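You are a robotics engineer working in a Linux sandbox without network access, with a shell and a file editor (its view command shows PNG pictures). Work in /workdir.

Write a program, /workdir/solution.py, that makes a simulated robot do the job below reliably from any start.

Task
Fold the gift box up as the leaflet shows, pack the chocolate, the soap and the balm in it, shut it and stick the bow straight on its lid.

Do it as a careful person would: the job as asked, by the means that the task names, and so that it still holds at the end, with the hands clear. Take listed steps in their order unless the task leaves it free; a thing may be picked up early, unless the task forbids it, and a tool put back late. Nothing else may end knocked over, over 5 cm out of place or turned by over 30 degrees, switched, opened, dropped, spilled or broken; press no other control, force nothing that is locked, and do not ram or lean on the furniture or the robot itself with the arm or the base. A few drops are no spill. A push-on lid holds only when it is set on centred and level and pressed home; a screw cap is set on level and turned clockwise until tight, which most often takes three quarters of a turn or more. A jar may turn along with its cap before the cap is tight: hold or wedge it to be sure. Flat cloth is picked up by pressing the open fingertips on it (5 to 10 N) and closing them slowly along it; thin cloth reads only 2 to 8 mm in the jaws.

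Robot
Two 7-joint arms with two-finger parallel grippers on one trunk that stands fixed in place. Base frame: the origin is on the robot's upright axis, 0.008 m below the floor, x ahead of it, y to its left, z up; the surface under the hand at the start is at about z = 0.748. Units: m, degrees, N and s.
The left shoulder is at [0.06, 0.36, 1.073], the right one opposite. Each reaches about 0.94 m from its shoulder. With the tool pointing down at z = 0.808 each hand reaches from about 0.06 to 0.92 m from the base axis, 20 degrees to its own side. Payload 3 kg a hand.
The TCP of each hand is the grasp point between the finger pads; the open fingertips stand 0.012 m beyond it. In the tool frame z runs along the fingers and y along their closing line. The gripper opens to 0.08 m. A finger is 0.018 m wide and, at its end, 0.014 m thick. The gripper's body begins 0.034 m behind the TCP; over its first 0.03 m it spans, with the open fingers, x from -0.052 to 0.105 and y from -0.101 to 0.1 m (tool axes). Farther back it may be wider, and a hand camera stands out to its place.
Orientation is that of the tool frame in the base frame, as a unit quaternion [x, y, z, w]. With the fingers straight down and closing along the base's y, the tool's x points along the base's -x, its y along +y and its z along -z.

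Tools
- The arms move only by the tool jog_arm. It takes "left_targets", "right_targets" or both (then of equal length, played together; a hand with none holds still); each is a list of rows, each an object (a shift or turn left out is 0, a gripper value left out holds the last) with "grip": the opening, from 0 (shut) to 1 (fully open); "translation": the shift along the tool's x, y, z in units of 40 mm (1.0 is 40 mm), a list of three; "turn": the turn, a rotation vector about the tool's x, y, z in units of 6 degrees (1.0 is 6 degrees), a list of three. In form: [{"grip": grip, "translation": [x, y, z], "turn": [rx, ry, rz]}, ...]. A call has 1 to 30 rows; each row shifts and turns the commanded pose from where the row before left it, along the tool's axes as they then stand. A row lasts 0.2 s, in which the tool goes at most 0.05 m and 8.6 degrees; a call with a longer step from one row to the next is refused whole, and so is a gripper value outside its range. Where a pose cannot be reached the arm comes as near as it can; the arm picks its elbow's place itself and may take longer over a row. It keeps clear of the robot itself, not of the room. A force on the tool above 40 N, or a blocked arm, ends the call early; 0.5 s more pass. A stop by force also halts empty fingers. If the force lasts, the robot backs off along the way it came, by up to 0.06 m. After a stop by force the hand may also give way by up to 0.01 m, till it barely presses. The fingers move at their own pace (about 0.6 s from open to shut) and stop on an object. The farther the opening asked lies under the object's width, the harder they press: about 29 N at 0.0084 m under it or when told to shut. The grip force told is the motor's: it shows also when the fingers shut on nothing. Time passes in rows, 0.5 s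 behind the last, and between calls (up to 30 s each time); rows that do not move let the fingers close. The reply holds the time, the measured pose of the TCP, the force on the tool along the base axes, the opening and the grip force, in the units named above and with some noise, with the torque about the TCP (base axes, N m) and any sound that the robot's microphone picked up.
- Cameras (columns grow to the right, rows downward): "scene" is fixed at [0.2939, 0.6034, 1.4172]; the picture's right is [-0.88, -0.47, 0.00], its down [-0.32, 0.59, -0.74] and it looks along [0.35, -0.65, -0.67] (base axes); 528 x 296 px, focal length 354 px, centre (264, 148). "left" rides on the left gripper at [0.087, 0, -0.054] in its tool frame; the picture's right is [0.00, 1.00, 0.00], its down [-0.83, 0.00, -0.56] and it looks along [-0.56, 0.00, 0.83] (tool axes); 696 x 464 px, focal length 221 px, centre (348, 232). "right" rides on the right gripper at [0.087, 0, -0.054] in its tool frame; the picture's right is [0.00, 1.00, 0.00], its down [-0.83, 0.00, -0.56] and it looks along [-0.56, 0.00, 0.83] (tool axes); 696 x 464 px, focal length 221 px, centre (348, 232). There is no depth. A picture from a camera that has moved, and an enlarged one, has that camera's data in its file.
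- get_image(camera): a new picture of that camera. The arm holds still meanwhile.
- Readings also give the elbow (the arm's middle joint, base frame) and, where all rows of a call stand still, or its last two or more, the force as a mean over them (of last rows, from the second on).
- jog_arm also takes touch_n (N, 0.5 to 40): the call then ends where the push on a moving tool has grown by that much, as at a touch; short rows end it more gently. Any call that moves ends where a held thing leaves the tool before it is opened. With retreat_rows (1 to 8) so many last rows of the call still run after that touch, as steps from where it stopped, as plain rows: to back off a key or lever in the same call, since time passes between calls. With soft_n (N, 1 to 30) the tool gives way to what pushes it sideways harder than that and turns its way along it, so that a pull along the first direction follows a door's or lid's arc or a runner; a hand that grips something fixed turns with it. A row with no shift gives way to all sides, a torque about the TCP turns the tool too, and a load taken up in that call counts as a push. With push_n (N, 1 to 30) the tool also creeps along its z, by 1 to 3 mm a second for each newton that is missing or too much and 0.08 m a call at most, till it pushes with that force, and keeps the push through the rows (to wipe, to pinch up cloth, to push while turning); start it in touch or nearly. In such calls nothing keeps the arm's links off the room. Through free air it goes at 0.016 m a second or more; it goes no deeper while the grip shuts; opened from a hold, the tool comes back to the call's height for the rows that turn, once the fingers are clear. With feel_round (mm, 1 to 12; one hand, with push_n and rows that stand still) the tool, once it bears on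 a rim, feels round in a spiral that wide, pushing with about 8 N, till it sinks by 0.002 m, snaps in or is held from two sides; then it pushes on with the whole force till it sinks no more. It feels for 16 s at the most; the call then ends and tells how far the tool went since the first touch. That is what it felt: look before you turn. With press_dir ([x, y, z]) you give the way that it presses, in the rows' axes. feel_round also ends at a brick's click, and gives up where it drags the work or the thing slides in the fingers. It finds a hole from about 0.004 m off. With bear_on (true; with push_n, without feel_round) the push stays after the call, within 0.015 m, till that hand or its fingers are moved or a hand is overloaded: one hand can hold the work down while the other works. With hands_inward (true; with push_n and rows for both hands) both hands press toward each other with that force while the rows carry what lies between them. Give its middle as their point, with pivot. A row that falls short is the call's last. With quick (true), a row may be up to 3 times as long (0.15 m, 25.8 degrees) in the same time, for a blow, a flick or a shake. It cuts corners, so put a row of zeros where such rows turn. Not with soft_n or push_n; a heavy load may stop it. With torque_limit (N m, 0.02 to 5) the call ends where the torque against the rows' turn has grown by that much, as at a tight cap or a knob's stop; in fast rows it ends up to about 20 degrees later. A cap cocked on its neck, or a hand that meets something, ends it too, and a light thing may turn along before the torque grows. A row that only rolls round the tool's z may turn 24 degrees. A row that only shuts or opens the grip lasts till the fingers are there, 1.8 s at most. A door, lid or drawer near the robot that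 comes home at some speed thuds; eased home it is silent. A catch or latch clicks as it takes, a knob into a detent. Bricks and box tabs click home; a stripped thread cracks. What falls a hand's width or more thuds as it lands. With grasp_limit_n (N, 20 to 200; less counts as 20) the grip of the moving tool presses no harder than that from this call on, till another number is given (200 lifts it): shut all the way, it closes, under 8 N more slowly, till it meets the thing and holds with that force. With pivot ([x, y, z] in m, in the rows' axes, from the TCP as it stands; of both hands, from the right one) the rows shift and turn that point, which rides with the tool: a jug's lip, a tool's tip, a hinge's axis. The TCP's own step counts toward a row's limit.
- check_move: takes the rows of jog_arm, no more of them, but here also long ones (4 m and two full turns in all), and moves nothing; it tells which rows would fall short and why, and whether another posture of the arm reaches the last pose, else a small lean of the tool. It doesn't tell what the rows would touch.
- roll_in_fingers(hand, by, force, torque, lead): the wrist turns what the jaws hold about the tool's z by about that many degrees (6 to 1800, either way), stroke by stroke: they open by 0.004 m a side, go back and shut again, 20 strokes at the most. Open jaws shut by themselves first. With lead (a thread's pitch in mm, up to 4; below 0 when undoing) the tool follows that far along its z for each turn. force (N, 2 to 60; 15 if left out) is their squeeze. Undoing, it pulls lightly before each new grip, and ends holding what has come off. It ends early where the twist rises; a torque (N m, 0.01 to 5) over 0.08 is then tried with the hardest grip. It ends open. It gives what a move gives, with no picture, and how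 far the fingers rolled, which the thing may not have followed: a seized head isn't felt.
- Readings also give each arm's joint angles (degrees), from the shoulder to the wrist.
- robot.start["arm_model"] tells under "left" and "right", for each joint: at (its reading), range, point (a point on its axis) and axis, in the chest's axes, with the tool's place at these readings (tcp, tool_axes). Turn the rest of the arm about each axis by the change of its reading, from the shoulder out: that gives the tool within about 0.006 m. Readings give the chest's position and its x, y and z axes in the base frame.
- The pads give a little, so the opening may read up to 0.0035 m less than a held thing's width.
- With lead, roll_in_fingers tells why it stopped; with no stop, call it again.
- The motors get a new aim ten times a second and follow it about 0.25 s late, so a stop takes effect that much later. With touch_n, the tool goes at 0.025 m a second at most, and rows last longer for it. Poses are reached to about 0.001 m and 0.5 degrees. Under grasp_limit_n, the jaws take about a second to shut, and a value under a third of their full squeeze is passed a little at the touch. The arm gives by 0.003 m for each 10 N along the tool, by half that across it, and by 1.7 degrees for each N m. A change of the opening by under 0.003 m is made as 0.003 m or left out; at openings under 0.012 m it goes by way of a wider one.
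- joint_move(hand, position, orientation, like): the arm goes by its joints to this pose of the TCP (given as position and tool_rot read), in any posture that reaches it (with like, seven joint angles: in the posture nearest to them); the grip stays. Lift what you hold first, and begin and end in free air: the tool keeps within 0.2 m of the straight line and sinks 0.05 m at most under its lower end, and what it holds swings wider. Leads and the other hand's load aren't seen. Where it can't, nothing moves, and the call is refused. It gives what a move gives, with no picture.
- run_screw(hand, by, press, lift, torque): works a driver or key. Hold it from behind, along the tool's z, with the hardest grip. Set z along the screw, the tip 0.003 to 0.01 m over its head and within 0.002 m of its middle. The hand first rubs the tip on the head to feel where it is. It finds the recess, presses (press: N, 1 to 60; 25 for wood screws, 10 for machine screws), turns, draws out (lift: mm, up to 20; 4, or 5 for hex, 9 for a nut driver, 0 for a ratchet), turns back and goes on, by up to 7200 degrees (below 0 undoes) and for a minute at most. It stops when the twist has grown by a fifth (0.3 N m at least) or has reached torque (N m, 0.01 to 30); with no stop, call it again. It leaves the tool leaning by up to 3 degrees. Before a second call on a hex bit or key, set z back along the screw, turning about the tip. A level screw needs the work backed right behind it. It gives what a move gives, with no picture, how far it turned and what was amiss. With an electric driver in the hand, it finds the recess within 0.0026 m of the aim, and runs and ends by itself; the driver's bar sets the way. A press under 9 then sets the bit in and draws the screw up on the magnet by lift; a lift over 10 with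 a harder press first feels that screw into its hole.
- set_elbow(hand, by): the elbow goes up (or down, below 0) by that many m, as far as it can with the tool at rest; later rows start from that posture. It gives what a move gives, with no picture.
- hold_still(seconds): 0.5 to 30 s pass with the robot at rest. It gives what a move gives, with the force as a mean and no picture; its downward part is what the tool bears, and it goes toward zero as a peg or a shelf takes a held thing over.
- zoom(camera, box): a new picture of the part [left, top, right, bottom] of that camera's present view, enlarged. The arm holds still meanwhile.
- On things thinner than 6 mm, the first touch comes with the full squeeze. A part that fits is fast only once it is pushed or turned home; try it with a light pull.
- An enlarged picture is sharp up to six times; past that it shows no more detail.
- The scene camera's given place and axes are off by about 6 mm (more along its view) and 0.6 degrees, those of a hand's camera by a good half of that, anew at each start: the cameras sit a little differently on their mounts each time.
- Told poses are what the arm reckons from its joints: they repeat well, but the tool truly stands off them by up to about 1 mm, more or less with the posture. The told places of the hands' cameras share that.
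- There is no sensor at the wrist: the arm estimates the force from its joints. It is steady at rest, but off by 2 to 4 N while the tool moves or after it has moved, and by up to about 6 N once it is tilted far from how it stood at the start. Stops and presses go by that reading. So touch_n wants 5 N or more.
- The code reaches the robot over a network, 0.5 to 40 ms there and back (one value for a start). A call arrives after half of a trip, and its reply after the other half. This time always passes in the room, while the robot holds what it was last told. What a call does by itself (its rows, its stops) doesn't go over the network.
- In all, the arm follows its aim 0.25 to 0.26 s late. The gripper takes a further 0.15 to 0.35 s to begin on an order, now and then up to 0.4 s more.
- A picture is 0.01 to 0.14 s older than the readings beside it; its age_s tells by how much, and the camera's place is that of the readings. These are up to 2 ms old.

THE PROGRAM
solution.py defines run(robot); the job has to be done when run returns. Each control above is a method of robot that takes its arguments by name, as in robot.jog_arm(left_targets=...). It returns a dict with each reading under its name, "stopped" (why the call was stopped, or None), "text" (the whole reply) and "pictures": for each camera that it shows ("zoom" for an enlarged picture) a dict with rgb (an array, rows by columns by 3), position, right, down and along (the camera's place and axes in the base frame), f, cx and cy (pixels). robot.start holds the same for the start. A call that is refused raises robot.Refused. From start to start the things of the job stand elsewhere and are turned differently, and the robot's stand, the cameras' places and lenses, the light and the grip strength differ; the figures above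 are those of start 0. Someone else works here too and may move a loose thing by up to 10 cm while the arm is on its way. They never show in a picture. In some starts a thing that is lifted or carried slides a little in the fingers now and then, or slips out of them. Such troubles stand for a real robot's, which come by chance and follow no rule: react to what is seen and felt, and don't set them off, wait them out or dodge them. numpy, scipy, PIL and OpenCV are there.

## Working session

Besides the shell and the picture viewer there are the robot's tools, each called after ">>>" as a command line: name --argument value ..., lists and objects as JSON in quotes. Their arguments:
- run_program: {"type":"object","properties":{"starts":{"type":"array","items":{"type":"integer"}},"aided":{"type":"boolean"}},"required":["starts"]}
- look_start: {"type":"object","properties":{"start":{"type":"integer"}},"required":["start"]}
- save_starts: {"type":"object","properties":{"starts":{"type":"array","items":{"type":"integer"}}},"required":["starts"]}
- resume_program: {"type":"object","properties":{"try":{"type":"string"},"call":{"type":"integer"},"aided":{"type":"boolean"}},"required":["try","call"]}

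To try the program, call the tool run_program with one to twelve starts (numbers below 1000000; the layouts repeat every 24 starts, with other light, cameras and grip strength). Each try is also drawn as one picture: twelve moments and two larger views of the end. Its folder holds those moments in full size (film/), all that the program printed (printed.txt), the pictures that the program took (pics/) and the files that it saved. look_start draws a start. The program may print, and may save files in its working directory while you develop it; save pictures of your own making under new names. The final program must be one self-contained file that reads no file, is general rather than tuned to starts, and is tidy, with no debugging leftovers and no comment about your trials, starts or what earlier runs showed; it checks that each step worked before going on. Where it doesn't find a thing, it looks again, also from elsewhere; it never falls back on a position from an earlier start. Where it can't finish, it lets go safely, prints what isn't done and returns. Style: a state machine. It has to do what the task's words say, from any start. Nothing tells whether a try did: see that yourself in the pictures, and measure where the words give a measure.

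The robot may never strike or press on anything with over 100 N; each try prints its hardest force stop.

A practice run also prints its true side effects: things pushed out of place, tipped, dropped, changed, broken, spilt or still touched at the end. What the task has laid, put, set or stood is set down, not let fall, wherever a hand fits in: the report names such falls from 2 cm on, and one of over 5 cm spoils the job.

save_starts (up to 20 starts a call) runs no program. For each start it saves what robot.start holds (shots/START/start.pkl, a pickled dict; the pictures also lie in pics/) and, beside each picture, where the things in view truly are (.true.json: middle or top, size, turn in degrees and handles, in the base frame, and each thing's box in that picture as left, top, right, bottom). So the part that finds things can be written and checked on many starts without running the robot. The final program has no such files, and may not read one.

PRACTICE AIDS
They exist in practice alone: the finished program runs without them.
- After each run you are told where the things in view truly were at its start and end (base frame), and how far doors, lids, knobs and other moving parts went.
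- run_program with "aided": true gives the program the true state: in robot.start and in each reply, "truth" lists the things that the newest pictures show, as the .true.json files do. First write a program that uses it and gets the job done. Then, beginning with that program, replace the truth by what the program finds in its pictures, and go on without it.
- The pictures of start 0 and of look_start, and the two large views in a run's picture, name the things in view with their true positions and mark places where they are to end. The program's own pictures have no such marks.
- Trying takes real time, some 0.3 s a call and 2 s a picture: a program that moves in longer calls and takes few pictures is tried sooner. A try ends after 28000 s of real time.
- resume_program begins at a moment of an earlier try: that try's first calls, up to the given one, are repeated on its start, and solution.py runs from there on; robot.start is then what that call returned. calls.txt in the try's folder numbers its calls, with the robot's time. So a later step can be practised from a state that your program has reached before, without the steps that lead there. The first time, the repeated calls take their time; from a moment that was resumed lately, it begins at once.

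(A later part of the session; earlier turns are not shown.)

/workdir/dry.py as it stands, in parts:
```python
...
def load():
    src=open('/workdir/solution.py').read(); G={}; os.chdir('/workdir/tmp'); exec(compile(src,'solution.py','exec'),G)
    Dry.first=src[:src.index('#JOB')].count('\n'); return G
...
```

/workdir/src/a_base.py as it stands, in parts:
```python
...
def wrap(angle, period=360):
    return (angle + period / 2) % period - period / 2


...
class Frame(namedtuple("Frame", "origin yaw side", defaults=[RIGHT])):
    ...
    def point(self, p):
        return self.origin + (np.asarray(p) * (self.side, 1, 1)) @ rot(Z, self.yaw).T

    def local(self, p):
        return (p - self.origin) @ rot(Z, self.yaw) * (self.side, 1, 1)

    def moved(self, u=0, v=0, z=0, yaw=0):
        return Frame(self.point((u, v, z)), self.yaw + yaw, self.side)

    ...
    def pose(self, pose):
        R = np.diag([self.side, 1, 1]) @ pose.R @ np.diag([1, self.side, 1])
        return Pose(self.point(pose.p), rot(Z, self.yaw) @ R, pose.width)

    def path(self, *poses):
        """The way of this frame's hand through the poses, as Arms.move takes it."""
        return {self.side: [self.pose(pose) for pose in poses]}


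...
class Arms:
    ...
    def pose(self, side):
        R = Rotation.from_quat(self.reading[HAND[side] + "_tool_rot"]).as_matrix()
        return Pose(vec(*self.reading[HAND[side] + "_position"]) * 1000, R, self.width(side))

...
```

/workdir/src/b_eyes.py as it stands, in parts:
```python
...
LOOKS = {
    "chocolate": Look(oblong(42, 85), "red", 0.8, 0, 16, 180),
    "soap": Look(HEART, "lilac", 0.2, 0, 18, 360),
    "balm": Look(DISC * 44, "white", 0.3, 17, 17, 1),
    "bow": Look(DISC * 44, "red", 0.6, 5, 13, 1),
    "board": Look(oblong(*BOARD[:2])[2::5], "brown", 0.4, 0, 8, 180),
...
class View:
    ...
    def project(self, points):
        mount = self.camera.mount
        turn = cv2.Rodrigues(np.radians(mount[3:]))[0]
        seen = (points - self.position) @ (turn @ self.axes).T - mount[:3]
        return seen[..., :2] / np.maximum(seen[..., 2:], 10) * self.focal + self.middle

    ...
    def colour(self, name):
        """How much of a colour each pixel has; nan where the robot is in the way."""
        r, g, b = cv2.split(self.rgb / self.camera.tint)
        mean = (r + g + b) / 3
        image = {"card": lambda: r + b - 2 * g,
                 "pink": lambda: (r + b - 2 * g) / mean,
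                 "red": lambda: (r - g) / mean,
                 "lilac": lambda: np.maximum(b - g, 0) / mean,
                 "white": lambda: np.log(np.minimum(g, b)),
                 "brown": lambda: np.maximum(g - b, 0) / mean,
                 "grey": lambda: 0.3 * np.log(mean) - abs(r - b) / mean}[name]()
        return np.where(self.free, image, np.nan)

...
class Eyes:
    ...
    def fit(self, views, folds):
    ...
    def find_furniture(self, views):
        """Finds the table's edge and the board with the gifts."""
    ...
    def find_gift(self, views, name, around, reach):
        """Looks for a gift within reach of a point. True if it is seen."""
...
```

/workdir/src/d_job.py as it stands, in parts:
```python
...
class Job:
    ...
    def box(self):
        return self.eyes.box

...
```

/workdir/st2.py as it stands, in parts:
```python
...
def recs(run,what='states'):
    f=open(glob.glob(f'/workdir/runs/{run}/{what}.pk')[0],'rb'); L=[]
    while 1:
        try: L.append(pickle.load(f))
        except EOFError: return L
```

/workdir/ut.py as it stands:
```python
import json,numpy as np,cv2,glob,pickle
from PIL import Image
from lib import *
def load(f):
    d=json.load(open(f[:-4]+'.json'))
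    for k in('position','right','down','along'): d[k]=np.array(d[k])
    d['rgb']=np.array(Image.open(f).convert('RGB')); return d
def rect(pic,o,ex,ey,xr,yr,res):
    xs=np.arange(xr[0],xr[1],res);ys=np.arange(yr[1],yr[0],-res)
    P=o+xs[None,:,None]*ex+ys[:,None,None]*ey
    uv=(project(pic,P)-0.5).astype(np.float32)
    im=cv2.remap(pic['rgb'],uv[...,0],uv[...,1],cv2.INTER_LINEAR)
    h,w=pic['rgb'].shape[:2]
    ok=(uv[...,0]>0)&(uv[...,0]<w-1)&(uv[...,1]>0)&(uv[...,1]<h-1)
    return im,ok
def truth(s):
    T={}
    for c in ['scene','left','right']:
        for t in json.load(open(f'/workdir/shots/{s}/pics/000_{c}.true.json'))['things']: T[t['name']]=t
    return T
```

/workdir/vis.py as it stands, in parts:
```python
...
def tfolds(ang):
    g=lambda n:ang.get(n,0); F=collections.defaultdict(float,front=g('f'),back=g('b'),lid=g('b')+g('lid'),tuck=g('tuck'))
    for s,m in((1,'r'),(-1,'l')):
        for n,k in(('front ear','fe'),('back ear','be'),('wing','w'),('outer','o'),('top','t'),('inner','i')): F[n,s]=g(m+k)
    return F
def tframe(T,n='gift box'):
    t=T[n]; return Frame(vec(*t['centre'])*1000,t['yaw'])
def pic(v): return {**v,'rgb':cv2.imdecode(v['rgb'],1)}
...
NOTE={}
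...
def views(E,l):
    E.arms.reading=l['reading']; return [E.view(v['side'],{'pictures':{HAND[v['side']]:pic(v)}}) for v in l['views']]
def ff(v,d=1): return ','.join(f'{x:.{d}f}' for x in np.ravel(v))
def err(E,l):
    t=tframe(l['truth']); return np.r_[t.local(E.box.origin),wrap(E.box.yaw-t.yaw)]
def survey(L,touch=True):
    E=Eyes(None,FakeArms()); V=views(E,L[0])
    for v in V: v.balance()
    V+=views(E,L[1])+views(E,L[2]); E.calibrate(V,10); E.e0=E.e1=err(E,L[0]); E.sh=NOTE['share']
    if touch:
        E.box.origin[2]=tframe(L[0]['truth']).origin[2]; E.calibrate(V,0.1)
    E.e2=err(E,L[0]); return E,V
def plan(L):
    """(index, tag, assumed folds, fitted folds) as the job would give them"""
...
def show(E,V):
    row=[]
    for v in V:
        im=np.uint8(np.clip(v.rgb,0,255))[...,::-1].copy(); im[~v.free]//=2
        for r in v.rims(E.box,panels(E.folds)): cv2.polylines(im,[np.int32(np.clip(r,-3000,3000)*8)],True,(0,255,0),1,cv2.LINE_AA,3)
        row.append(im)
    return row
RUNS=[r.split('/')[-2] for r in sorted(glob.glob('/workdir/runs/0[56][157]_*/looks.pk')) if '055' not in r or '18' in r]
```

```bash
cd /workdir && cat > tmp/v4.py <<'E'
import sys,time; sys.path.insert(0,'/workdir')
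from vis import *
out=[]
for a in sys.argv[1:]:
    run,j=a.split(':'); L=st2.recs(run,'looks'); E,V=survey(L); z=E.box.origin[2]; rng=np.random.default_rng(1)
    for i,tag,A,F in plan(L):
        l=L[i]; t=tframe(l['truth']); t.origin[2]=z; E.box=t.moved(*rng.uniform(-12,12,2),0,rng.uniform(-4,4)); E.folds.update(A); V=views(E,l)
        try: E.fit(V,F)
        except Setback: pass
        if i==abs(int(j)):
            if int(j)<0: E.box=t; E.folds=tfolds(l['ang'])
            print(tag,ff(err(E,l)),{k:round(E.folds[k]) for k in F},{k:round(v) for k,v in l['ang'].items()}); out+=show(E,V); break
if len(out)%2: out.append(out[0]*0)
cv2.imwrite('/workdir/tmp/m.png',np.vstack([np.hstack(out[i:i+2]) for i in range(0,len(out),2)]))
E
python3 tmp/v4.py 057_start19:13 061_start37:13 061_start42:-35
```

```text
lock_side2 0.4,-9.2,-0.1,1.0 {'lid': 97} {'f': 90, 'lfe': 90, 'lo': 89, 'lt': 93, 'b': 89, 'rfe': 90, 'li': 74, 'lbe': 90, 'ro': 90, 'rt': 88, 'ri': 91, 'rbe': 90, 'lw': -1, 'rw': 1, 'lid': 8, 'tuck': 0}
raise_side4 11.7,-1.6,-4.9,0.3 {'back': 80, 'lid': 98, ('outer', -1): 45} {'f': 90, 'lfe': 90, 'rfe': 90, 'lo': 89, 'ro': 90, 'lt': 1, 'rt': 91, 'li': -1, 'b': 89, 'lbe': 86, 'ri': 89, 'lw': -2, 'lid': 7, 'rbe': 90, 'rw': 1, 'tuck': 0}
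insert_wings1 0.0,0.0,-0.0,0.0 {'lid': 68, ('wing', 1): 52, ('wing', -1): 52} {'lfe': 90, 'f': 90, 'lo': 90, 'lt': 91, 'li': 89, 'rfe': 90, 'lbe': 90, 'ro': 90, 'b': 90, 'rt': 91, 'ri': 89, 'lw': 52, 'rbe': 90, 'rw': 52, 'lid': -22, 'tuck': 60}
```

View /workdir/tmp/m.png

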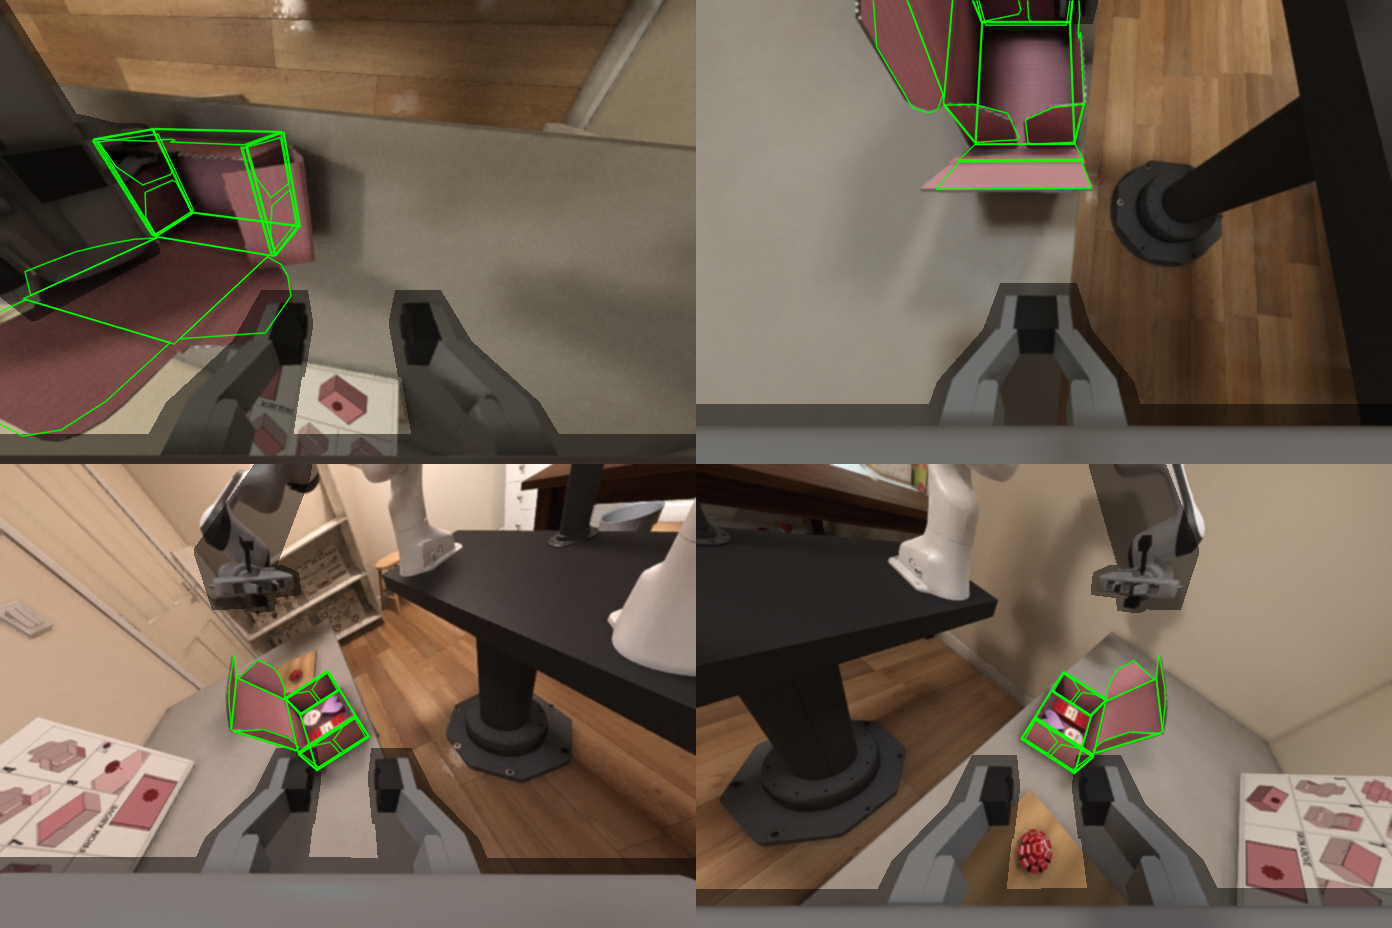

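```bash
cd /workdir && for r in 061_start37 061_start39 061_start42 061_start46 057_start2 057_start19 057_start13; do grep -E '^[a-z_]+ [0-9]|  look' runs/$r/log.txt | awk '/^[a-z]/{printf " %s:", substr($1,1,8)} /look/{printf "[%s y%s]",$2,$3}' | sed 's/-0\b/0/g; s/,0 y/ y/g; s/survey:.*slide/slide/'; echo; done; cat runs/061_start42/log.txt | cut -c1-150 | head -120
```

```text
 slide:[-4,7 y0] fold_wal: hold_fro:[0,1 y0] fold_ear:[0,1 y0] raise_si:[0,0 y0][-1,1 y0] lock_sid:[0,-1 y0] hold_fro:[0,-1 y0] fold_ear:[0,0 y0] raise_si:[-1,0 y0][-1,0,5 y0] lock_sid:[4,0 y0] fold_tuc:[-1,-1 y0] pick_gif:[0,0 y1] pack_gif: pick_gif:[-2,0 y0] make_roo: pick_gif:[-2,2 y0] pack_gif: pick_gif:[0,0 y0] pack_gif:[0,0 y0] fold_win:[0,0 y0] insert_w:[0,-1 y-1] shut:[-118,-45,-684 y27][0,0,-684 y0]
 slide:[-1,6 y0] fold_wal: hold_fro:[0,1 y1] fold_ear:[-1,1 y0] raise_si:[1,-1 y0][-1,2 y0] lock_sid:[0,-1 y0] hold_fro:[0,0 y0] fold_ear:[0,0 y0] raise_si:[0,1 y0][0,0 y0] lock_sid:[0,-1 y0] fold_tuc:[-1,0 y0] pick_gif:[1,0 y-1] pack_gif: pick_gif:[-2,-1 y0] make_roo: pick_gif:[-2,3 y-1] pack_gif: pick_gif:[0,0 y0] pack_gif:[0,0 y0] fold_win:[0,0 y0] insert_w:[0,-1 y0][3,4 y2]
 slide:[0,6 y0] fold_wal: hold_fro:[-1,1 y0] fold_ear:[1,1 y0] raise_si:[0,-1 y0][-1,2 y0] lock_sid:[0,-1 y0] hold_fro:[0,-1 y0] fold_ear:[0,0 y0] raise_si:[0,1 y0][0,0 y0] lock_sid:[1,0 y0] fold_tuc:[-1,-1 y0] pick_gif:[1,0 y0] pack_gif: pick_gif:[-1,0 y0][0,0 y0] pick_gif:[0,0 y0] pack_gif: pick_gif:[0,0 y0] pack_gif:[0,0 y0] fold_win:[0,0 y0] insert_w:[0,-1 y0][5,5 y2]
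 slide:[0,5 y0] fold_wal: hold_fro:[2,1 y0] fold_ear:[-1,0 y0] raise_si:[0,0 y0][-1,2 y0] lock_sid:[0,-1 y0] hold_fro:[1,-1 y1] fold_ear:[-1,0 y0] raise_si:[0,0 y0][1,1 y0] lock_sid:[0,0 y0]
 slide:[4,7 y0] fold_wal: hold_fro:[0,0 y1] fold_ear:[-1,0 y0] raise_si:[0,0 y0][-1,1 y0] lock_sid:[0,0 y0] hold_fro:[0,-1 y0] fold_ear:[0,0 y0] raise_si:[1,1 y0][-1,0 y0] lock_sid:[0,0 y0] fold_tuc:[0,0 y0] pick_gif:[0,0 y0] pack_gif: pick_gif:[0,-1 y0] make_roo: pick_gif:[0,1 y0] pack_gif: pick_gif:[0,0 y0] pack_gif:[1,1 y0] fold_win:[0,0 y0] insert_w:[0,-1 y0] shut:[5,-4 y2] pick_gif:[0,-4 y1] stick_bo:[-1,1 y0]
 slide:[6,7 y-1] fold_wal: hold_fro:[1,1 y0] fold_ear:[1,0 y0] raise_si:[0,1 y0][-2,1 y0] lock_sid:[1,-1 y0] hold_fro:[0,-1 y0] fold_ear:[0,1 y0] raise_si:[0,0 y0][1,1 y0] lock_sid:[-2,-2 y0][0,0 y0]
 slide:[-4,5 y2] fold_wal: hold_fro:[-1,2 y0] fold_ear:[0,1 y0] raise_si:[0,-1 y0][-1,2 y0] lock_sid:[2,-1 y0]
survey 0.0
  look 0,0,0 0
  look 0,0,0 0
  look 0,0,0 0
slide 4.8
turn_blank 4.8
  turned 14.4  | -1,2,0 y1 L[-154,77,73]F[-1,0,0]w0.0 R[427,-52,240]F[0,0,0]w80.0
  look -1,2,0 1
slide 17.2
  down 21.7  | 0,0,0 y0 L[154,67,13]F[-2,-3,10]w0.0 R[154,68,14]F[1,-2,7]w0.0
  slid 24.4  | 0,7,0 y0 L[154,69,13]F[-2,5,3]w0.0 R[155,70,13]F[-1,5,5]w0.0
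  look 0,6,0 0
fold_walls 26.1
  low 42.0 f=14 | 0,1,1 y0 L[-62,-102,13]F[-3,2,2]w2.0
  wing 50.4 f=-4 | -1,-3,192 y0 t19 R[119,174,128]F[2,4,-1]w1.8
  lid 59.0 b=53 f=13 lid=26 | -1,1,59 y0 t1
  b141 74.0 b=141 lid=6 rbe=-4 | 0,-2,48 y0 t15 L[-62,-99,85]F[-2,-2,2]w2.0 R[119,-33,135]F[2,7,-1]w1.8
  b 79.2 b=77 f=-0 lid=11 rbe=-1 | -1,-1,19 y0 t16
  f90 86.5 f=90 | 0,1,0 y0 L[-63,-56,49]F[-2,-2,4]w2.0
  f 90.2 f=49 | -1,1,0 y0
hold_front 90.2
  look -1,1,0 0
  pinch 102.7  | 0,0,0 y0 L[60,-87,35]F[-2,2,2]w2.0
fold_ears 104.4
  look 1,1,0 0
  fe 114.0 f=89 rfe=137 | 0,0,0 y0 R[81,-29,43]F[2,3,-1]w0.0
  open 120.4 b=83 rbe=70 rfe=79 | 0,0,0 y0 R[112,51,41]F[0,3,0]w36.0
  nip 121.6 rbe=91 | 0,0,0 y0 R[98,52,41]F[1,4,1]w33.0
  nip 122.9 lid=9 rbe=118 | 0,0,0 y0 R[86,50,41]F[2,2,0]w26.1
  nip 124.1 b=87 rbe=138 | 0,0,0 y0 R[77,49,41]F[2,3,1]w22.1
  nip 125.3 rbe=143 | 0,0,0 y0 R[76,51,40]F[2,2,2]w19.2
  be 132.8  | 0,0,0 y0 R[76,51,40]F[2,2,1]w19.2
  ears 134.9 rbe=83 | 1,0,0 y0
raise_side 134.9
  look 0,-1,0 0
  scoop 141.4 b=74 ri=9 ro=17 rt=9 | -2,3,0 y1
  raised 147.7 rbe=89 rfe=85 ri=1 ro=88 rt=1 | -1,2,0 y0
  look -1,2,0 0
  back 154.3 b=84 lid=11 rbe=83 ro=42 | 0,0,0 y0
lock_side 154.3
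  105 161.4 rbe=90 rfe=90 ri=25 ro=90 rt=80 | 0,0,0 y0 R[72,-8,59]F[1,1,2]w37.7
  shut 168.5 ri=108 rt=72 | 0,1,0 y0 R[83,-7,31]F[1,0,7]w6.2
  seat 169.4  | 0,1,0 y0 R[83,-7,31]F[3,-2,14]w6.2
  seat 171.0 ri=104 rt=74 | 0,0,0 y0 R[83,-6,31]F[-1,0,2]w8.5
  seat 172.3 rt=77 | 0,0,0 y0 R[83,-7,28]F[5,-2,11]w6.2
  seat 173.2  | 0,0,0 y0 R[83,-7,28]F[7,-5,18]w6.2
  seat 175.1 ri=101 | 0,0,0 y0 R[83,-7,28]F[0,0,2]w20.3
  shut 177.0 rt=79 | 0,0,0 y0 R[83,-8,29]F[3,-1,1]w6.2
  seat 177.9  | 0,0,0 y0 R[83,-8,29]F[4,-3,10]w6.2
  seat 179.5  | 0,0,0 y0 R[83,-7,29]F[0,1,1]w8.7
   ! 180.7 heard: click, click
  seat 180.7 ri=89 rt=92 | -1,0,0 y0 R[83,-7,27]F[2,0,7]w6.4
  done 184.0 b=87 | 0,-1,0 y0
  look 0,-1,0 0
hold_front 190.9
  look 0,-1,0 -0
  pinch 206.4  | 0,0,0 y0 R[60,-56,47]F[0,1,1]w1.8
fold_ears 207.5
  look 0,0,0 0
  fe 217.2 lfe=138 | 0,1,0 y0 L[82,-29,43]F[-4,0,1]w0.0
  open 223.5 lbe=70 lfe=80 lw=-2 | 0,1,0 y0 L[112,52,42]F[-2,2,0]w36.0
  nip 224.7 lbe=92 | 0,1,0 y0 L[98,51,41]F[-3,1,1]w33.0
  nip 225.9 b=89 lbe=119 | 0,1,0 y0 L[86,50,40]F[-2,-1,0]w26.0
  nip 227.2 lbe=138 | 0,1,0 y0 L[76,50,41]F[-3,0,0]w22.1
  nip 228.4 lbe=144 | 0,1,0 y0 L[76,51,40]F[-1,1,0]w19.4
  be 235.9  | 1,1,0 y0 L[76,51,40]F[-1,1,1]w19.4
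  ears 237.8 lbe=83 | 0,1,0 y0
raise_side 237.8
  look 0,1,0 0
  scoop 242.8 li=10 lid=8 lo=17 lt=10 | 1,2,0 y-1
  raised 249.2 lfe=89 li=1 lo=89 lt=2 | 0,0,0 y0
  look 0,0,0 0
lock_side 249.2
  105 255.3 lbe=90 li=10 lt=92 | 1,0,0 y0 L[73,-7,60]F[-3,0,3]w38.1
  shut 262.2 li=107 lt=73 | 0,0,0 y0 L[84,-7,31]F[-5,1,6]w6.2
  seat 263.1  | 0,0,0 y0 L[84,-7,31]F[-8,-4,19]w6.2
  seat 265.2 li=103 | 0,0,0 y0 L[84,-8,31]F[1,-1,2]w8.8
  seat 266.4 li=106 | 0,0,0 y0 L[84,-7,30]F[-7,-5,17]w6.2
  seat 267.3  | 0,0,0 y0 L[84,-7,30]F[-9,-9,27]w6.2
  seat 269.3  | 0,0,0 y0 L[84,-7,30]F[-2,1,2]w20.3
  shut 271.1  | 1,0,0 y0 L[84,-7,29]F[-3,0,2]w6.2
  seat 272.0  | 1,0,0 y0 L[84,-7,29]F[-5,-5,14]w6.2
  seat 274.1 li=100 lt=79 | 0,0,0 y0 L[84,-8,29]F[-1,0,1]w8.6
   ! 275.3 heard: click, click
  seat 275.3 li=89 lt=91 | 1,0,0 y0 L[84,-7,27]F[-4,-1,12]w6.4
  done 278.4  | 1,0,0 y0
  look 1,0,0 0
fold_tuck 278.4
  look -1,-1,0 0
  pinch 290.5  | 0,0,0 y0 L[45,36,215]F[-2,-1,2]w1.8
  fold 297.3 lid=-52 tuck=108 | 0,0,0 y0 L[45,109,152]F[-1,2,4]w1.8
  off 302.0 lid=-29 tuck=60 | 0,0,0 y0
pick_gift 311.1
  look 1,0,0 0
  chocolate 321.7  | 0,0,0 y0 R[268,179,25]F[-1,1,1]w41.5
pack_gift 323.6
  down 329.5  | 0,0,0 y0 R[-30,5,29]F[-1,-1,1]w41.5
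    chocolate -31,4,9 y-180 t0
pick_gift 331.7
  look -1,0,0 0
SETBACK the soap has moved
  look 0,0,0 0
  last 336.8  | 0,0,0 y0 L[257,72,242]F[-3,1,1]w60.5 R[351,156,53]F[-1,0,2]w73.5
pick_gift 338.6
  look 0,0,0 0
  soap 348.3  | 0,0,0 y0 R[303,169,24]F[-1,0,2]w53.2
pack_gift 349.2
  down 356.1  | 0,0,0 y0 R[24,-32,29]F[0,0,0]w53.2
    soap 24,-22,10 y-178 t0
pick_gift 358.3
  look 0,0,0 0
  balm 368.3  | 0,0,0 y0 R[324,75,24]F[-1,0,1]w44.3
pack_gift 369.2
  down 376.1 lid=-34 | 0,0,0 y0 R[27,27,32]F[-1,0,2]w44.3
    balm 28,27,10 y170 t0
  look 0,0,0 0
fold_wings 379.6
  look 0,0,0 0
  pinch 392.1 lid=-29 lw=0 | 0,0,0 y0 L[117,94,126]F[0,0,-1]w1.8 R[116,93,126]F[1,3,0]w1.8
  fold 400.5 lid=-39 lw=10 rw=100 | 1,-1,0 y0 R[71,76,144]F[1,-2,3]w1.8
```

```bash
cd /workdir; tail -5 runs/061_start43/log.txt | cut -c1-250; cat > tmp/v5.py <<'E'
import sys,time; sys.path.insert(0,'/workdir')
from vis import *
N=('chocolate','soap','balm','bow')
def gerr(n,l):
    fr,sc=NOTE['gift']; t=tframe(l['truth'],n); return np.r_[t.local(fr.origin)[:2],wrap(fr.yaw-t.yaw,LOOKS[n].period)*(LOOKS[n].period>1),sc]
def one(run):
    L=st2.recs(run,'looks'); E,V=survey(L); E.find_furniture(V); z=E.box.origin[2]; R=[]
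    for n in N:
        t0=time.time(); E.find_gift(V[3::2],n,E.board.origin,140); R.append((n+' survey',run[-2:],0,gerr(n,L[2]),time.time()-t0))
    for i,l in enumerate(L):
        if l['state'] not in('pick_gift','pack_gift','stick_bow','press_bow'): continue
        E.box=tframe(l['truth']); E.box.origin[2]=z; E.folds=tfolds(l['ang']); V=[v for v,w in zip(views(E,l),l['views']) if w['side']==1]
        h=round((E.arms.pose(1).p[2]-z)/50)*50
        if l['what']!='box':
            n=l['what']; t0=time.time(); E.find_gift(V,n,tframe(l['truth'],n).origin+(31,-22,0),110); R.append((f'{n} h{h}',run[-2:],i,gerr(n,l),time.time()-t0))
        elif h>150:
            for n in N:
                t0=time.time(); E.find_gift(V,n,E.box.origin,60); ins=np.linalg.norm(E.box.local(tframe(l['truth'],n).origin)[:2])<70
                R.append((f'{n} '+('in' if ins else 'absent'),run[-2:],i,gerr(n,l)*((1,1,1,1) if ins else (0,0,0,1)),time.time()-t0))
    return R
from multiprocessing import Pool
R=sum(Pool(2).map(one,RUNS),[]); D=collections.defaultdict(list)
for r in R: D[r[0]].append(r)
for tag,rs in sorted(D.items()):
    e=np.array([r[3] for r in rs]); w=max(rs,key=lambda r:np.abs(r[3][:2]).max())
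    print(f'{tag:17}',len(rs),'mean',ff(e.mean(0)[:3]),'max',ff(abs(e).max(0)[:3]),'score',ff([e[:,3].min(),e[:,3].max()],2),f't{max(r[4] for r in rs):.1f}','worst',w[1],w[2])
L=st2.recs('061_start42','looks'); print([(l['truth']['soap']['centre'],l['truth']['soap']['yaw']) for l in (L[2],L[26])])
E
python3 tmp/v5.py
```

```text
  f 76.7 f=49 | 3,0,0 y0
hold_front 76.7
SETBACK it found no way there; nothing moved
  look 3,0,0 0
  last 77.6  | 0,0,0 y0 L[-77,-109,65]F[2,-1,1]w29.8 R[288,-41,230]F[2,-2,-1]w70.1
balm absent       16 mean 0.0,0.0,0.0 max 0.0,0.0,0.0 score 0.40,0.77 t0.0 worst t2 15
balm h100         4 mean 0.0,-0.6,0.0 max 1.2,1.7,0.0 score 1.00,1.00 t0.0 worst t2 27
balm h200         4 mean 0.9,-0.5,0.0 max 2.1,1.6,0.0 score 1.00,1.00 t0.0 worst 37 27
balm h50          4 mean 0.3,-0.5,0.0 max 1.6,2.1,0.0 score 0.91,0.98 t0.0 worst 42 32
balm in           6 mean -6.1,-8.4,0.0 max 62.4,40.7,0.0 score 0.46,1.00 t0.0 worst t2 33
balm survey       13 mean -0.3,-0.5,0.0 max 2.1,2.2,0.0 score 1.00,1.00 t0.1 worst 42 0
bow absent        21 mean 0.0,0.0,0.0 max 0.0,0.0,0.0 score 0.16,0.65 t0.0 worst t2 15
bow h100          1 mean -1.4,-0.9,0.0 max 1.4,0.9,0.0 score 0.87,0.87 t0.0 worst t2 35
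bow h200          1 mean -1.2,-1.1,0.0 max 1.2,1.1,0.0 score 0.88,0.88 t0.0 worst t2 34
bow h50           1 mean -0.5,-1.3,0.0 max 0.5,1.3,0.0 score 0.79,0.79 t0.0 worst t2 36
bow in            1 mean 0.0,-2.2,0.0 max 0.0,2.2,0.0 score 0.89,0.89 t0.0 worst t2 37
bow survey        13 mean 3.9,-44.4,0.0 max 14.0,184.4,0.0 score 0.80,0.93 t0.1 worst 46 0
chocolate absent  4 mean 0.0,0.0,0.0 max 0.0,0.0,0.0 score 0.27,0.29 t0.1 worst t2 15
chocolate h100    4 mean 0.4,0.2,-0.2 max 1.2,0.8,0.8 score 0.70,0.73 t0.3 worst 37 18
chocolate h200    4 mean 0.3,-0.7,-0.2 max 1.1,1.1,0.6 score 0.68,0.83 t0.3 worst 37 17
chocolate h50     4 mean 0.2,0.3,0.1 max 1.0,1.0,0.7 score 0.69,0.71 t0.3 worst 39 19
chocolate in      18 mean 2.1,1.2,4.5 max 44.1,55.7,88.9 score 0.27,0.79 t0.1 worst t2 33
chocolate survey  13 mean 0.2,-0.5,0.1 max 1.9,2.2,1.3 score 0.72,0.91 t0.9 worst 18 0
soap absent       12 mean 0.0,0.0,0.0 max 0.0,0.0,0.0 score 0.24,0.41 t0.1 worst t2 15
soap h100         5 mean 0.5,-0.6,0.6 max 1.3,1.5,1.1 score 0.76,0.79 t0.4 worst 42 22
soap h200         8 mean -0.6,-0.6,-0.5 max 2.1,2.5,1.6 score 0.78,0.86 t0.4 worst 42 26
soap h50          5 mean 0.8,-0.8,0.6 max 1.6,1.8,1.8 score 0.62,0.75 t0.4 worst 42 23
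soap in           10 mean -4.3,8.1,5.3 max 80.7,43.8,129.6 score 0.31,0.73 t0.1 worst t2 33
soap survey       13 mean 0.6,-0.8,0.6 max 1.7,3.1,3.1 score 0.73,0.82 t1.1 worst 24 0
[([0.771, -0.16, 0.763], 77.0), ([0.779, -0.111, 0.763], 75.0)]
```

```bash
cd /workdir && cat > tmp/v6.py <<'E'
import sys,time; sys.path.insert(0,'/workdir')
from vis import *
out=[]
for run,idx in (('057_start2',(35,36,37)),('061_start42',(31,32))):
    L=st2.recs(run,'looks'); E,V=survey(L)
    for i in idx:
        l=L[i]; v=views(E,l)[-1]; t=tframe(l['truth'],'bow'); g=np.linspace(-40,40,270)
        P=t.point(np.stack([*np.meshgrid(g,-g),np.zeros((270,270))],-1)); px=v.project(P).astype(np.float32)
        out.append(cv2.remap(pic(l['views'][-1])['rgb'][...,::-1].copy(),px[...,0],px[...,1],cv2.INTER_CUBIC))
print(L[0]['truth']['bow']); print([ (k,v) for k,v in L[0]['truth'].items() if k in('gift box',)])
cv2.imwrite('/workdir/tmp/m.png',np.hstack(out))
E
python3 tmp/v6.py
```

```text
{'name': 'bow', 'centre': [0.622, -0.051, 0.765], 'size': [0.047, 0.047, 0.022], 'yaw': 77.0, 'tilt': 0, 'foot_top_z': [0.754, 0.777]}
[('gift box', {'name': 'gift box', 'centre': [0.65, 0.252, 0.747], 'size': [0.171, 0.112, 0.002], 'yaw': -67.0, 'tilt': 0, 'foot_top_z': [0.746, 0.748]})]
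```

View /workdir/tmp/m.png

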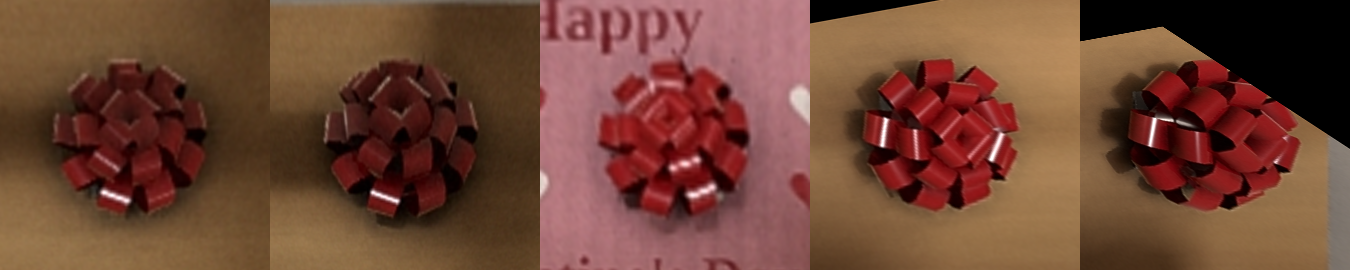

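```bash
cd /workdir && sed -i 's|"lilac": lambda: np.maximum(b - g, 0) / mean,|"lilac": lambda: np.maximum(2 * b - r - g, 0) / mean,|' src/b_eyes.py && sed -i "s/        elif h>150:/        elif h>150 and E.folds['lid']<100:/" tmp/v5.py && python3 tmp/v5.py | grep -E 'soap|absent| in '; cat dry.py | head -70
```

```text
balm absent       16 mean 0.0,0.0,0.0 max 0.0,0.0,0.0 score 0.40,0.77 t0.0 worst t2 15
balm in           4 mean 0.4,-0.2,0.0 max 1.4,1.6,0.0 score 0.98,1.00 t0.0 worst t2 29
bow absent        20 mean 0.0,0.0,0.0 max 0.0,0.0,0.0 score 0.16,0.65 t0.0 worst t2 15
chocolate absent  4 mean 0.0,0.0,0.0 max 0.0,0.0,0.0 score 0.27,0.29 t0.1 worst t2 15
chocolate in      16 mean -0.2,1.7,0.0 max 1.6,3.8,1.2 score 0.66,0.79 t0.2 worst 39 22
soap absent       12 mean 0.0,0.0,0.0 max 0.0,0.0,0.0 score 0.07,0.24 t0.1 worst t2 15
soap h100         5 mean 0.1,-1.9,-0.8 max 1.8,8.1,2.9 score 0.44,0.80 t0.4 worst 42 27
soap h200         8 mean -0.5,-1.1,-1.6 max 3.4,6.7,6.5 score 0.64,0.90 t0.4 worst 42 26
soap h50          5 mean 2.6,4.3,26.2 max 9.6,11.6,118.1 score 0.35,0.57 t0.4 worst 42 23
soap in           8 mean -0.5,1.0,-4.2 max 1.8,5.8,9.3 score 0.65,0.86 t0.1 worst 39 30
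soap survey       13 mean -0.8,-0.9,-10.3 max 10.9,3.9,137.2 score 0.54,0.79 t1.3 worst 25 0
"""dry.py RUN T | START : kinematic run of solution.py with clearance warnings (uses ex() notes for the box's shape)"""
import sys,pickle,os,inspect,numpy as np
from lib import *
import kin,geo
from scipy.spatial import ConvexHull
def near(h,p,R,like):
    q=np.clip(A(*like),kin.LIM[:,0]+1,kin.LIM[:,1]-1); p0,R0=kin.fk(h,q)[:2]; rv=Rot.from_matrix(R0.T@R).as_rotvec()
    for f in np.linspace(0.1,1,10): q,e=kin.step(h,q,p0+(p-p0)*f,R0@Rot.from_rotvec(rv*f).as_matrix(),n=8)
    F=kin.family(h,q,25); return F[np.argmin(((F-like)**2).sum(1))],e
def seg(a,b,c,d):
    s=np.linspace(0,1,12)[:,None]; return np.linalg.norm((a+(b-a)*s)[:,None]-(c+(d-c)*s)[None],axis=2).min()
class Dry(kin.Fake):
    B=None; k={}; geom=True; out=print; lim=5; jlim=8
    def note_(s,B,**k):
        s.B=B; s.k={**s.k,**k}; s.P=geo.S(geo.panels(**{n:v for n,v in s.k.items() if v is not None})) if s.geom and not s.k.get('off') else {}
    def joint_move(s,hand,position,orientation,like=None):
        s.c[hand]=(A(*position),Rot.from_quat(orientation).as_matrix()); s.q[hand],e=near(hand,*s.c[hand],like)
        s.W={}; s.check([hand]); s.report('JM SHORT' if e>0.002 else ''); s.t+=3; return s.read()
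    def jog_arm(s,**k):
        hs=[h for h in kin.M if k.get(h+'_targets')]; n=len(k[hs[0]+'_targets']); s.W={}; note=''
        for i in range(n):
            for h in hs:
                r=k[h+'_targets'][i]; assert np.linalg.norm(r['translation'])<=1.25 and (np.linalg.norm(r['turn'])<=8.6/6 or np.linalg.norm(r['turn'][:2])<1e-6),r
            note=kin.Fake.jog_arm(s,**{h+'_targets':k[h+'_targets'][i:i+1] for h in hs})['text'][4:] or note; s.t-=0.5; s.check(hs,i)
        s.t+=0.5; s.report(note); return s.read()
    def check(s,hs,i=0):
        def w(n,d):
            if d<s.W.get(n,(1e9,))[0]: s.W[n]=(d,i)
        for h in hs:
            m=np.minimum(s.q[h]-kin.LIM[:,0],kin.LIM[:,1]-s.q[h])
            for j in np.where(m<s.jlim)[0]: w(f'{h[0]}J{j+1}',m[j])
        pt={h:kin.fk(h,s.q[h])[3] for h in kin.M}
        L={}
        for h in kin.M:
            p,R=s.c[h]; z=R[:,2]; q=pt[h]
            L[h]=[('fore',q[3],q[4],140),('wr',q[4],p-z*.21,80),('fl',p-z*.26,p-z*.1,65),('body',p-z*.07-R[:,1]*.08,p-z*.07+R[:,1]*.08,36),('cam',p-z*.067,p-z*.067+R[:,0]*.09,36)]
        if np.linalg.norm(s.c['left'][0]-s.c['right'][0])<0.45:
            d,n=min((seg(*x[1:3],*y[1:3])*1000-x[3]-y[3]-20*({x[0],y[0]}=={'fore','body'}),x[0]+'/'+y[0]) for x in L['left'] for y in L['right'])
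            if d<0: w('arms.'+n,d)
        if s.B is None: return
        B=s.B
        for h in hs:
            d=(pt[h][4][2]-B.o[2])*1000-60
            if d<35 and (B.R.T@(pt[h][4]-B.o))[1]>-0.14: w(h[0]+'.wrist5/table',d)
        if not s.geom: return
        H={h:geo.hand(B.R.T@(s.c[h][0]-B.o)*1000,B.R.T@s.c[h][1],s.w[h]*1000) for h in kin.M}
        O={'o.'+n:geo.hs(q) for n,q in H['left' if hs[-1]=='right' else 'right'].items()} if np.linalg.norm(s.c['left'][0]-s.c['right'][0])<0.3 else {}
        for h in hs:
            for n,q in H[h].items():
                fin=n[0]=='f'; on=q[q[:,1]>-100]
                if len(on) and on[:,2].min()<(0 if fin else 12 if on[np.argmin(on[:,2]),0]<250 else 36): w(f'{h[0]}.{n}/table',on[:,2].min())
                lo,hi=q.min(0)-s.lim,q.max(0)+s.lim; e=None
                for m,p in {**s.P,**(O if h==hs[-1] else {})}.items():
                    if fin and m in s.k.get('touch','').split(): continue
                    p=p[((p>lo)&(p<hi)).all(1)]
                    if len(p):
                        e=ConvexHull(q).equations if e is None else e
                        d=(p@e[:,:3].T+e[:,3]).max(1).min()
                        if d<(2 if fin else s.lim): w(f'{h[0]}.{n[:2] if fin else n}/{m}',d)
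    def report(s,note):
        if s.W or note:
            ln=[f.lineno for f in inspect.stack(0) if f.filename=='solution.py' and f.lineno>s.first]
            s.out(f'L{ln[0]-s.first if ln else 0}',note,' '.join(f'{n}:{d:.0f}@{i}' for n,(d,i) in s.W.items()))
def load():
    src=open('/workdir/solution.py').read(); G={}; os.chdir('/workdir/tmp'); exec(compile(src,'solution.py','exec'),G)
    Dry.first=src[:src.index('#JOB')].count('\n'); return G
def start(a):
    if len(a)==2:
        import glob
        L=pickle.load(open(glob.glob(f'/workdir/runs/{a[0]}*/states.pkl')[0],'rb')); L=[r for r in L if r['t']<=float(a[1])+0.05]
```

```bash
cd /workdir && sed -i 's|np.maximum(2 * b - r - g, 0)|X|; s|"lilac": lambda: .*|"lilac": lambda: np.maximum(b - g, 0) / mean,|' src/b_eyes.py && python3 tmp/v5.py | grep -E 'soap in'; sed -n 70,90p dry.py; python3 -c "
import json,glob
for k in (0,2,18,19):
    print([ (t['name'],t['centre'],t['size'],t['yaw'],t['tilt'],t['foot_top_z']) for t in json.load(open(glob.glob(f'shots/{k}/pics/*scene.true.json')[0])) if 'leaf' in t['name']])"
```

```text
soap in           8 mean -1.0,0.6,-4.1 max 3.4,4.2,13.5 score 0.55,0.73 t0.1 worst 42 33
        L=pickle.load(open(glob.glob(f'/workdir/runs/{a[0]}*/states.pkl')[0],'rb')); L=[r for r in L if r['t']<=float(a[1])+0.05]
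        return L[-1],list({t['name']:t for r in L for t in r.get('truth') or []}.values())
    import ut
    return pickle.load(open(f'/workdir/shots/{a[0]}/start.pkl','rb')),list(ut.truth(int(a[0])).values())
if __name__=='__main__':
    G=load(); R=Dry(*start(sys.argv[1:])); G['ex']=R.note_; G['DRY']=True
    G['state']=lambda a,tag,*x,j=False,**k:j and print(' ',tag,*[np.round(R.q[h]).astype(int).tolist() for h in kin.M])
    G['run'](R); print('t',round(R.t))Traceback (most recent call last):
  File "<string>", line 4, in <module>
    print([ (t['name'],t['centre'],t['size'],t['yaw'],t['tilt'],t['foot_top_z']) for t in json.load(open(glob.glob(f'shots/{k}/pics/*scene.true.json')[0])) if 'leaf' in t['name']])
                                                                                                                                                                         ~^^^^^^^^
TypeError: string indices must be integers, not 'str'
```

```bash
cd /workdir && python3 -c "
import ut
for k in (0,2,18,19):
    print([ (t['name'],t['centre'],t['size'],t['yaw'],t['tilt'],t['foot_top_z']) for t in ut.truth(k).values() if 'leaf' in t['name']])"; cat > tmp/v7.py <<'E'
import sys,time; sys.path.insert(0,'/workdir')
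from vis import *
out=[]
for run,i in (('061_start42',33),('061_start39',30),('057_start2',29)):
    L=st2.recs(run,'looks'); E,V=survey(L); l=L[i]; v=views(E,l)[-1]; t=tframe(l['truth']); g=np.linspace(-100,100,300); h=np.linspace(70,-70,210)
    P=t.point(np.stack([*np.meshgrid(g,h),np.zeros((210,300))+17],-1)); px=v.project(P).astype(np.float32); rm=lambda im:cv2.remap(im,px[...,0],px[...,1],cv2.INTER_LINEAR)
    r,g_,b=cv2.split(v.rgb/v.camera.tint); m=(r+g_+b)/3; G=lambda x:cv2.cvtColor(np.uint8(np.clip(rm(x)*600,0,255)),cv2.COLOR_GRAY2BGR)
    out.append(np.hstack([rm(pic(l['views'][-1])['rgb'][...,::-1].copy()),G((b-g_)/m),G(np.minimum(b-g_,2*(b-g_)-(r-g_))/m),G(np.minimum(b-g_,3*(b-g_)-(r-g_))/m)]))
cv2.imwrite('/workdir/tmp/m.png',np.vstack(out))
E
python3 tmp/v7.py
```

```text
[]
[]
[]
[]
```

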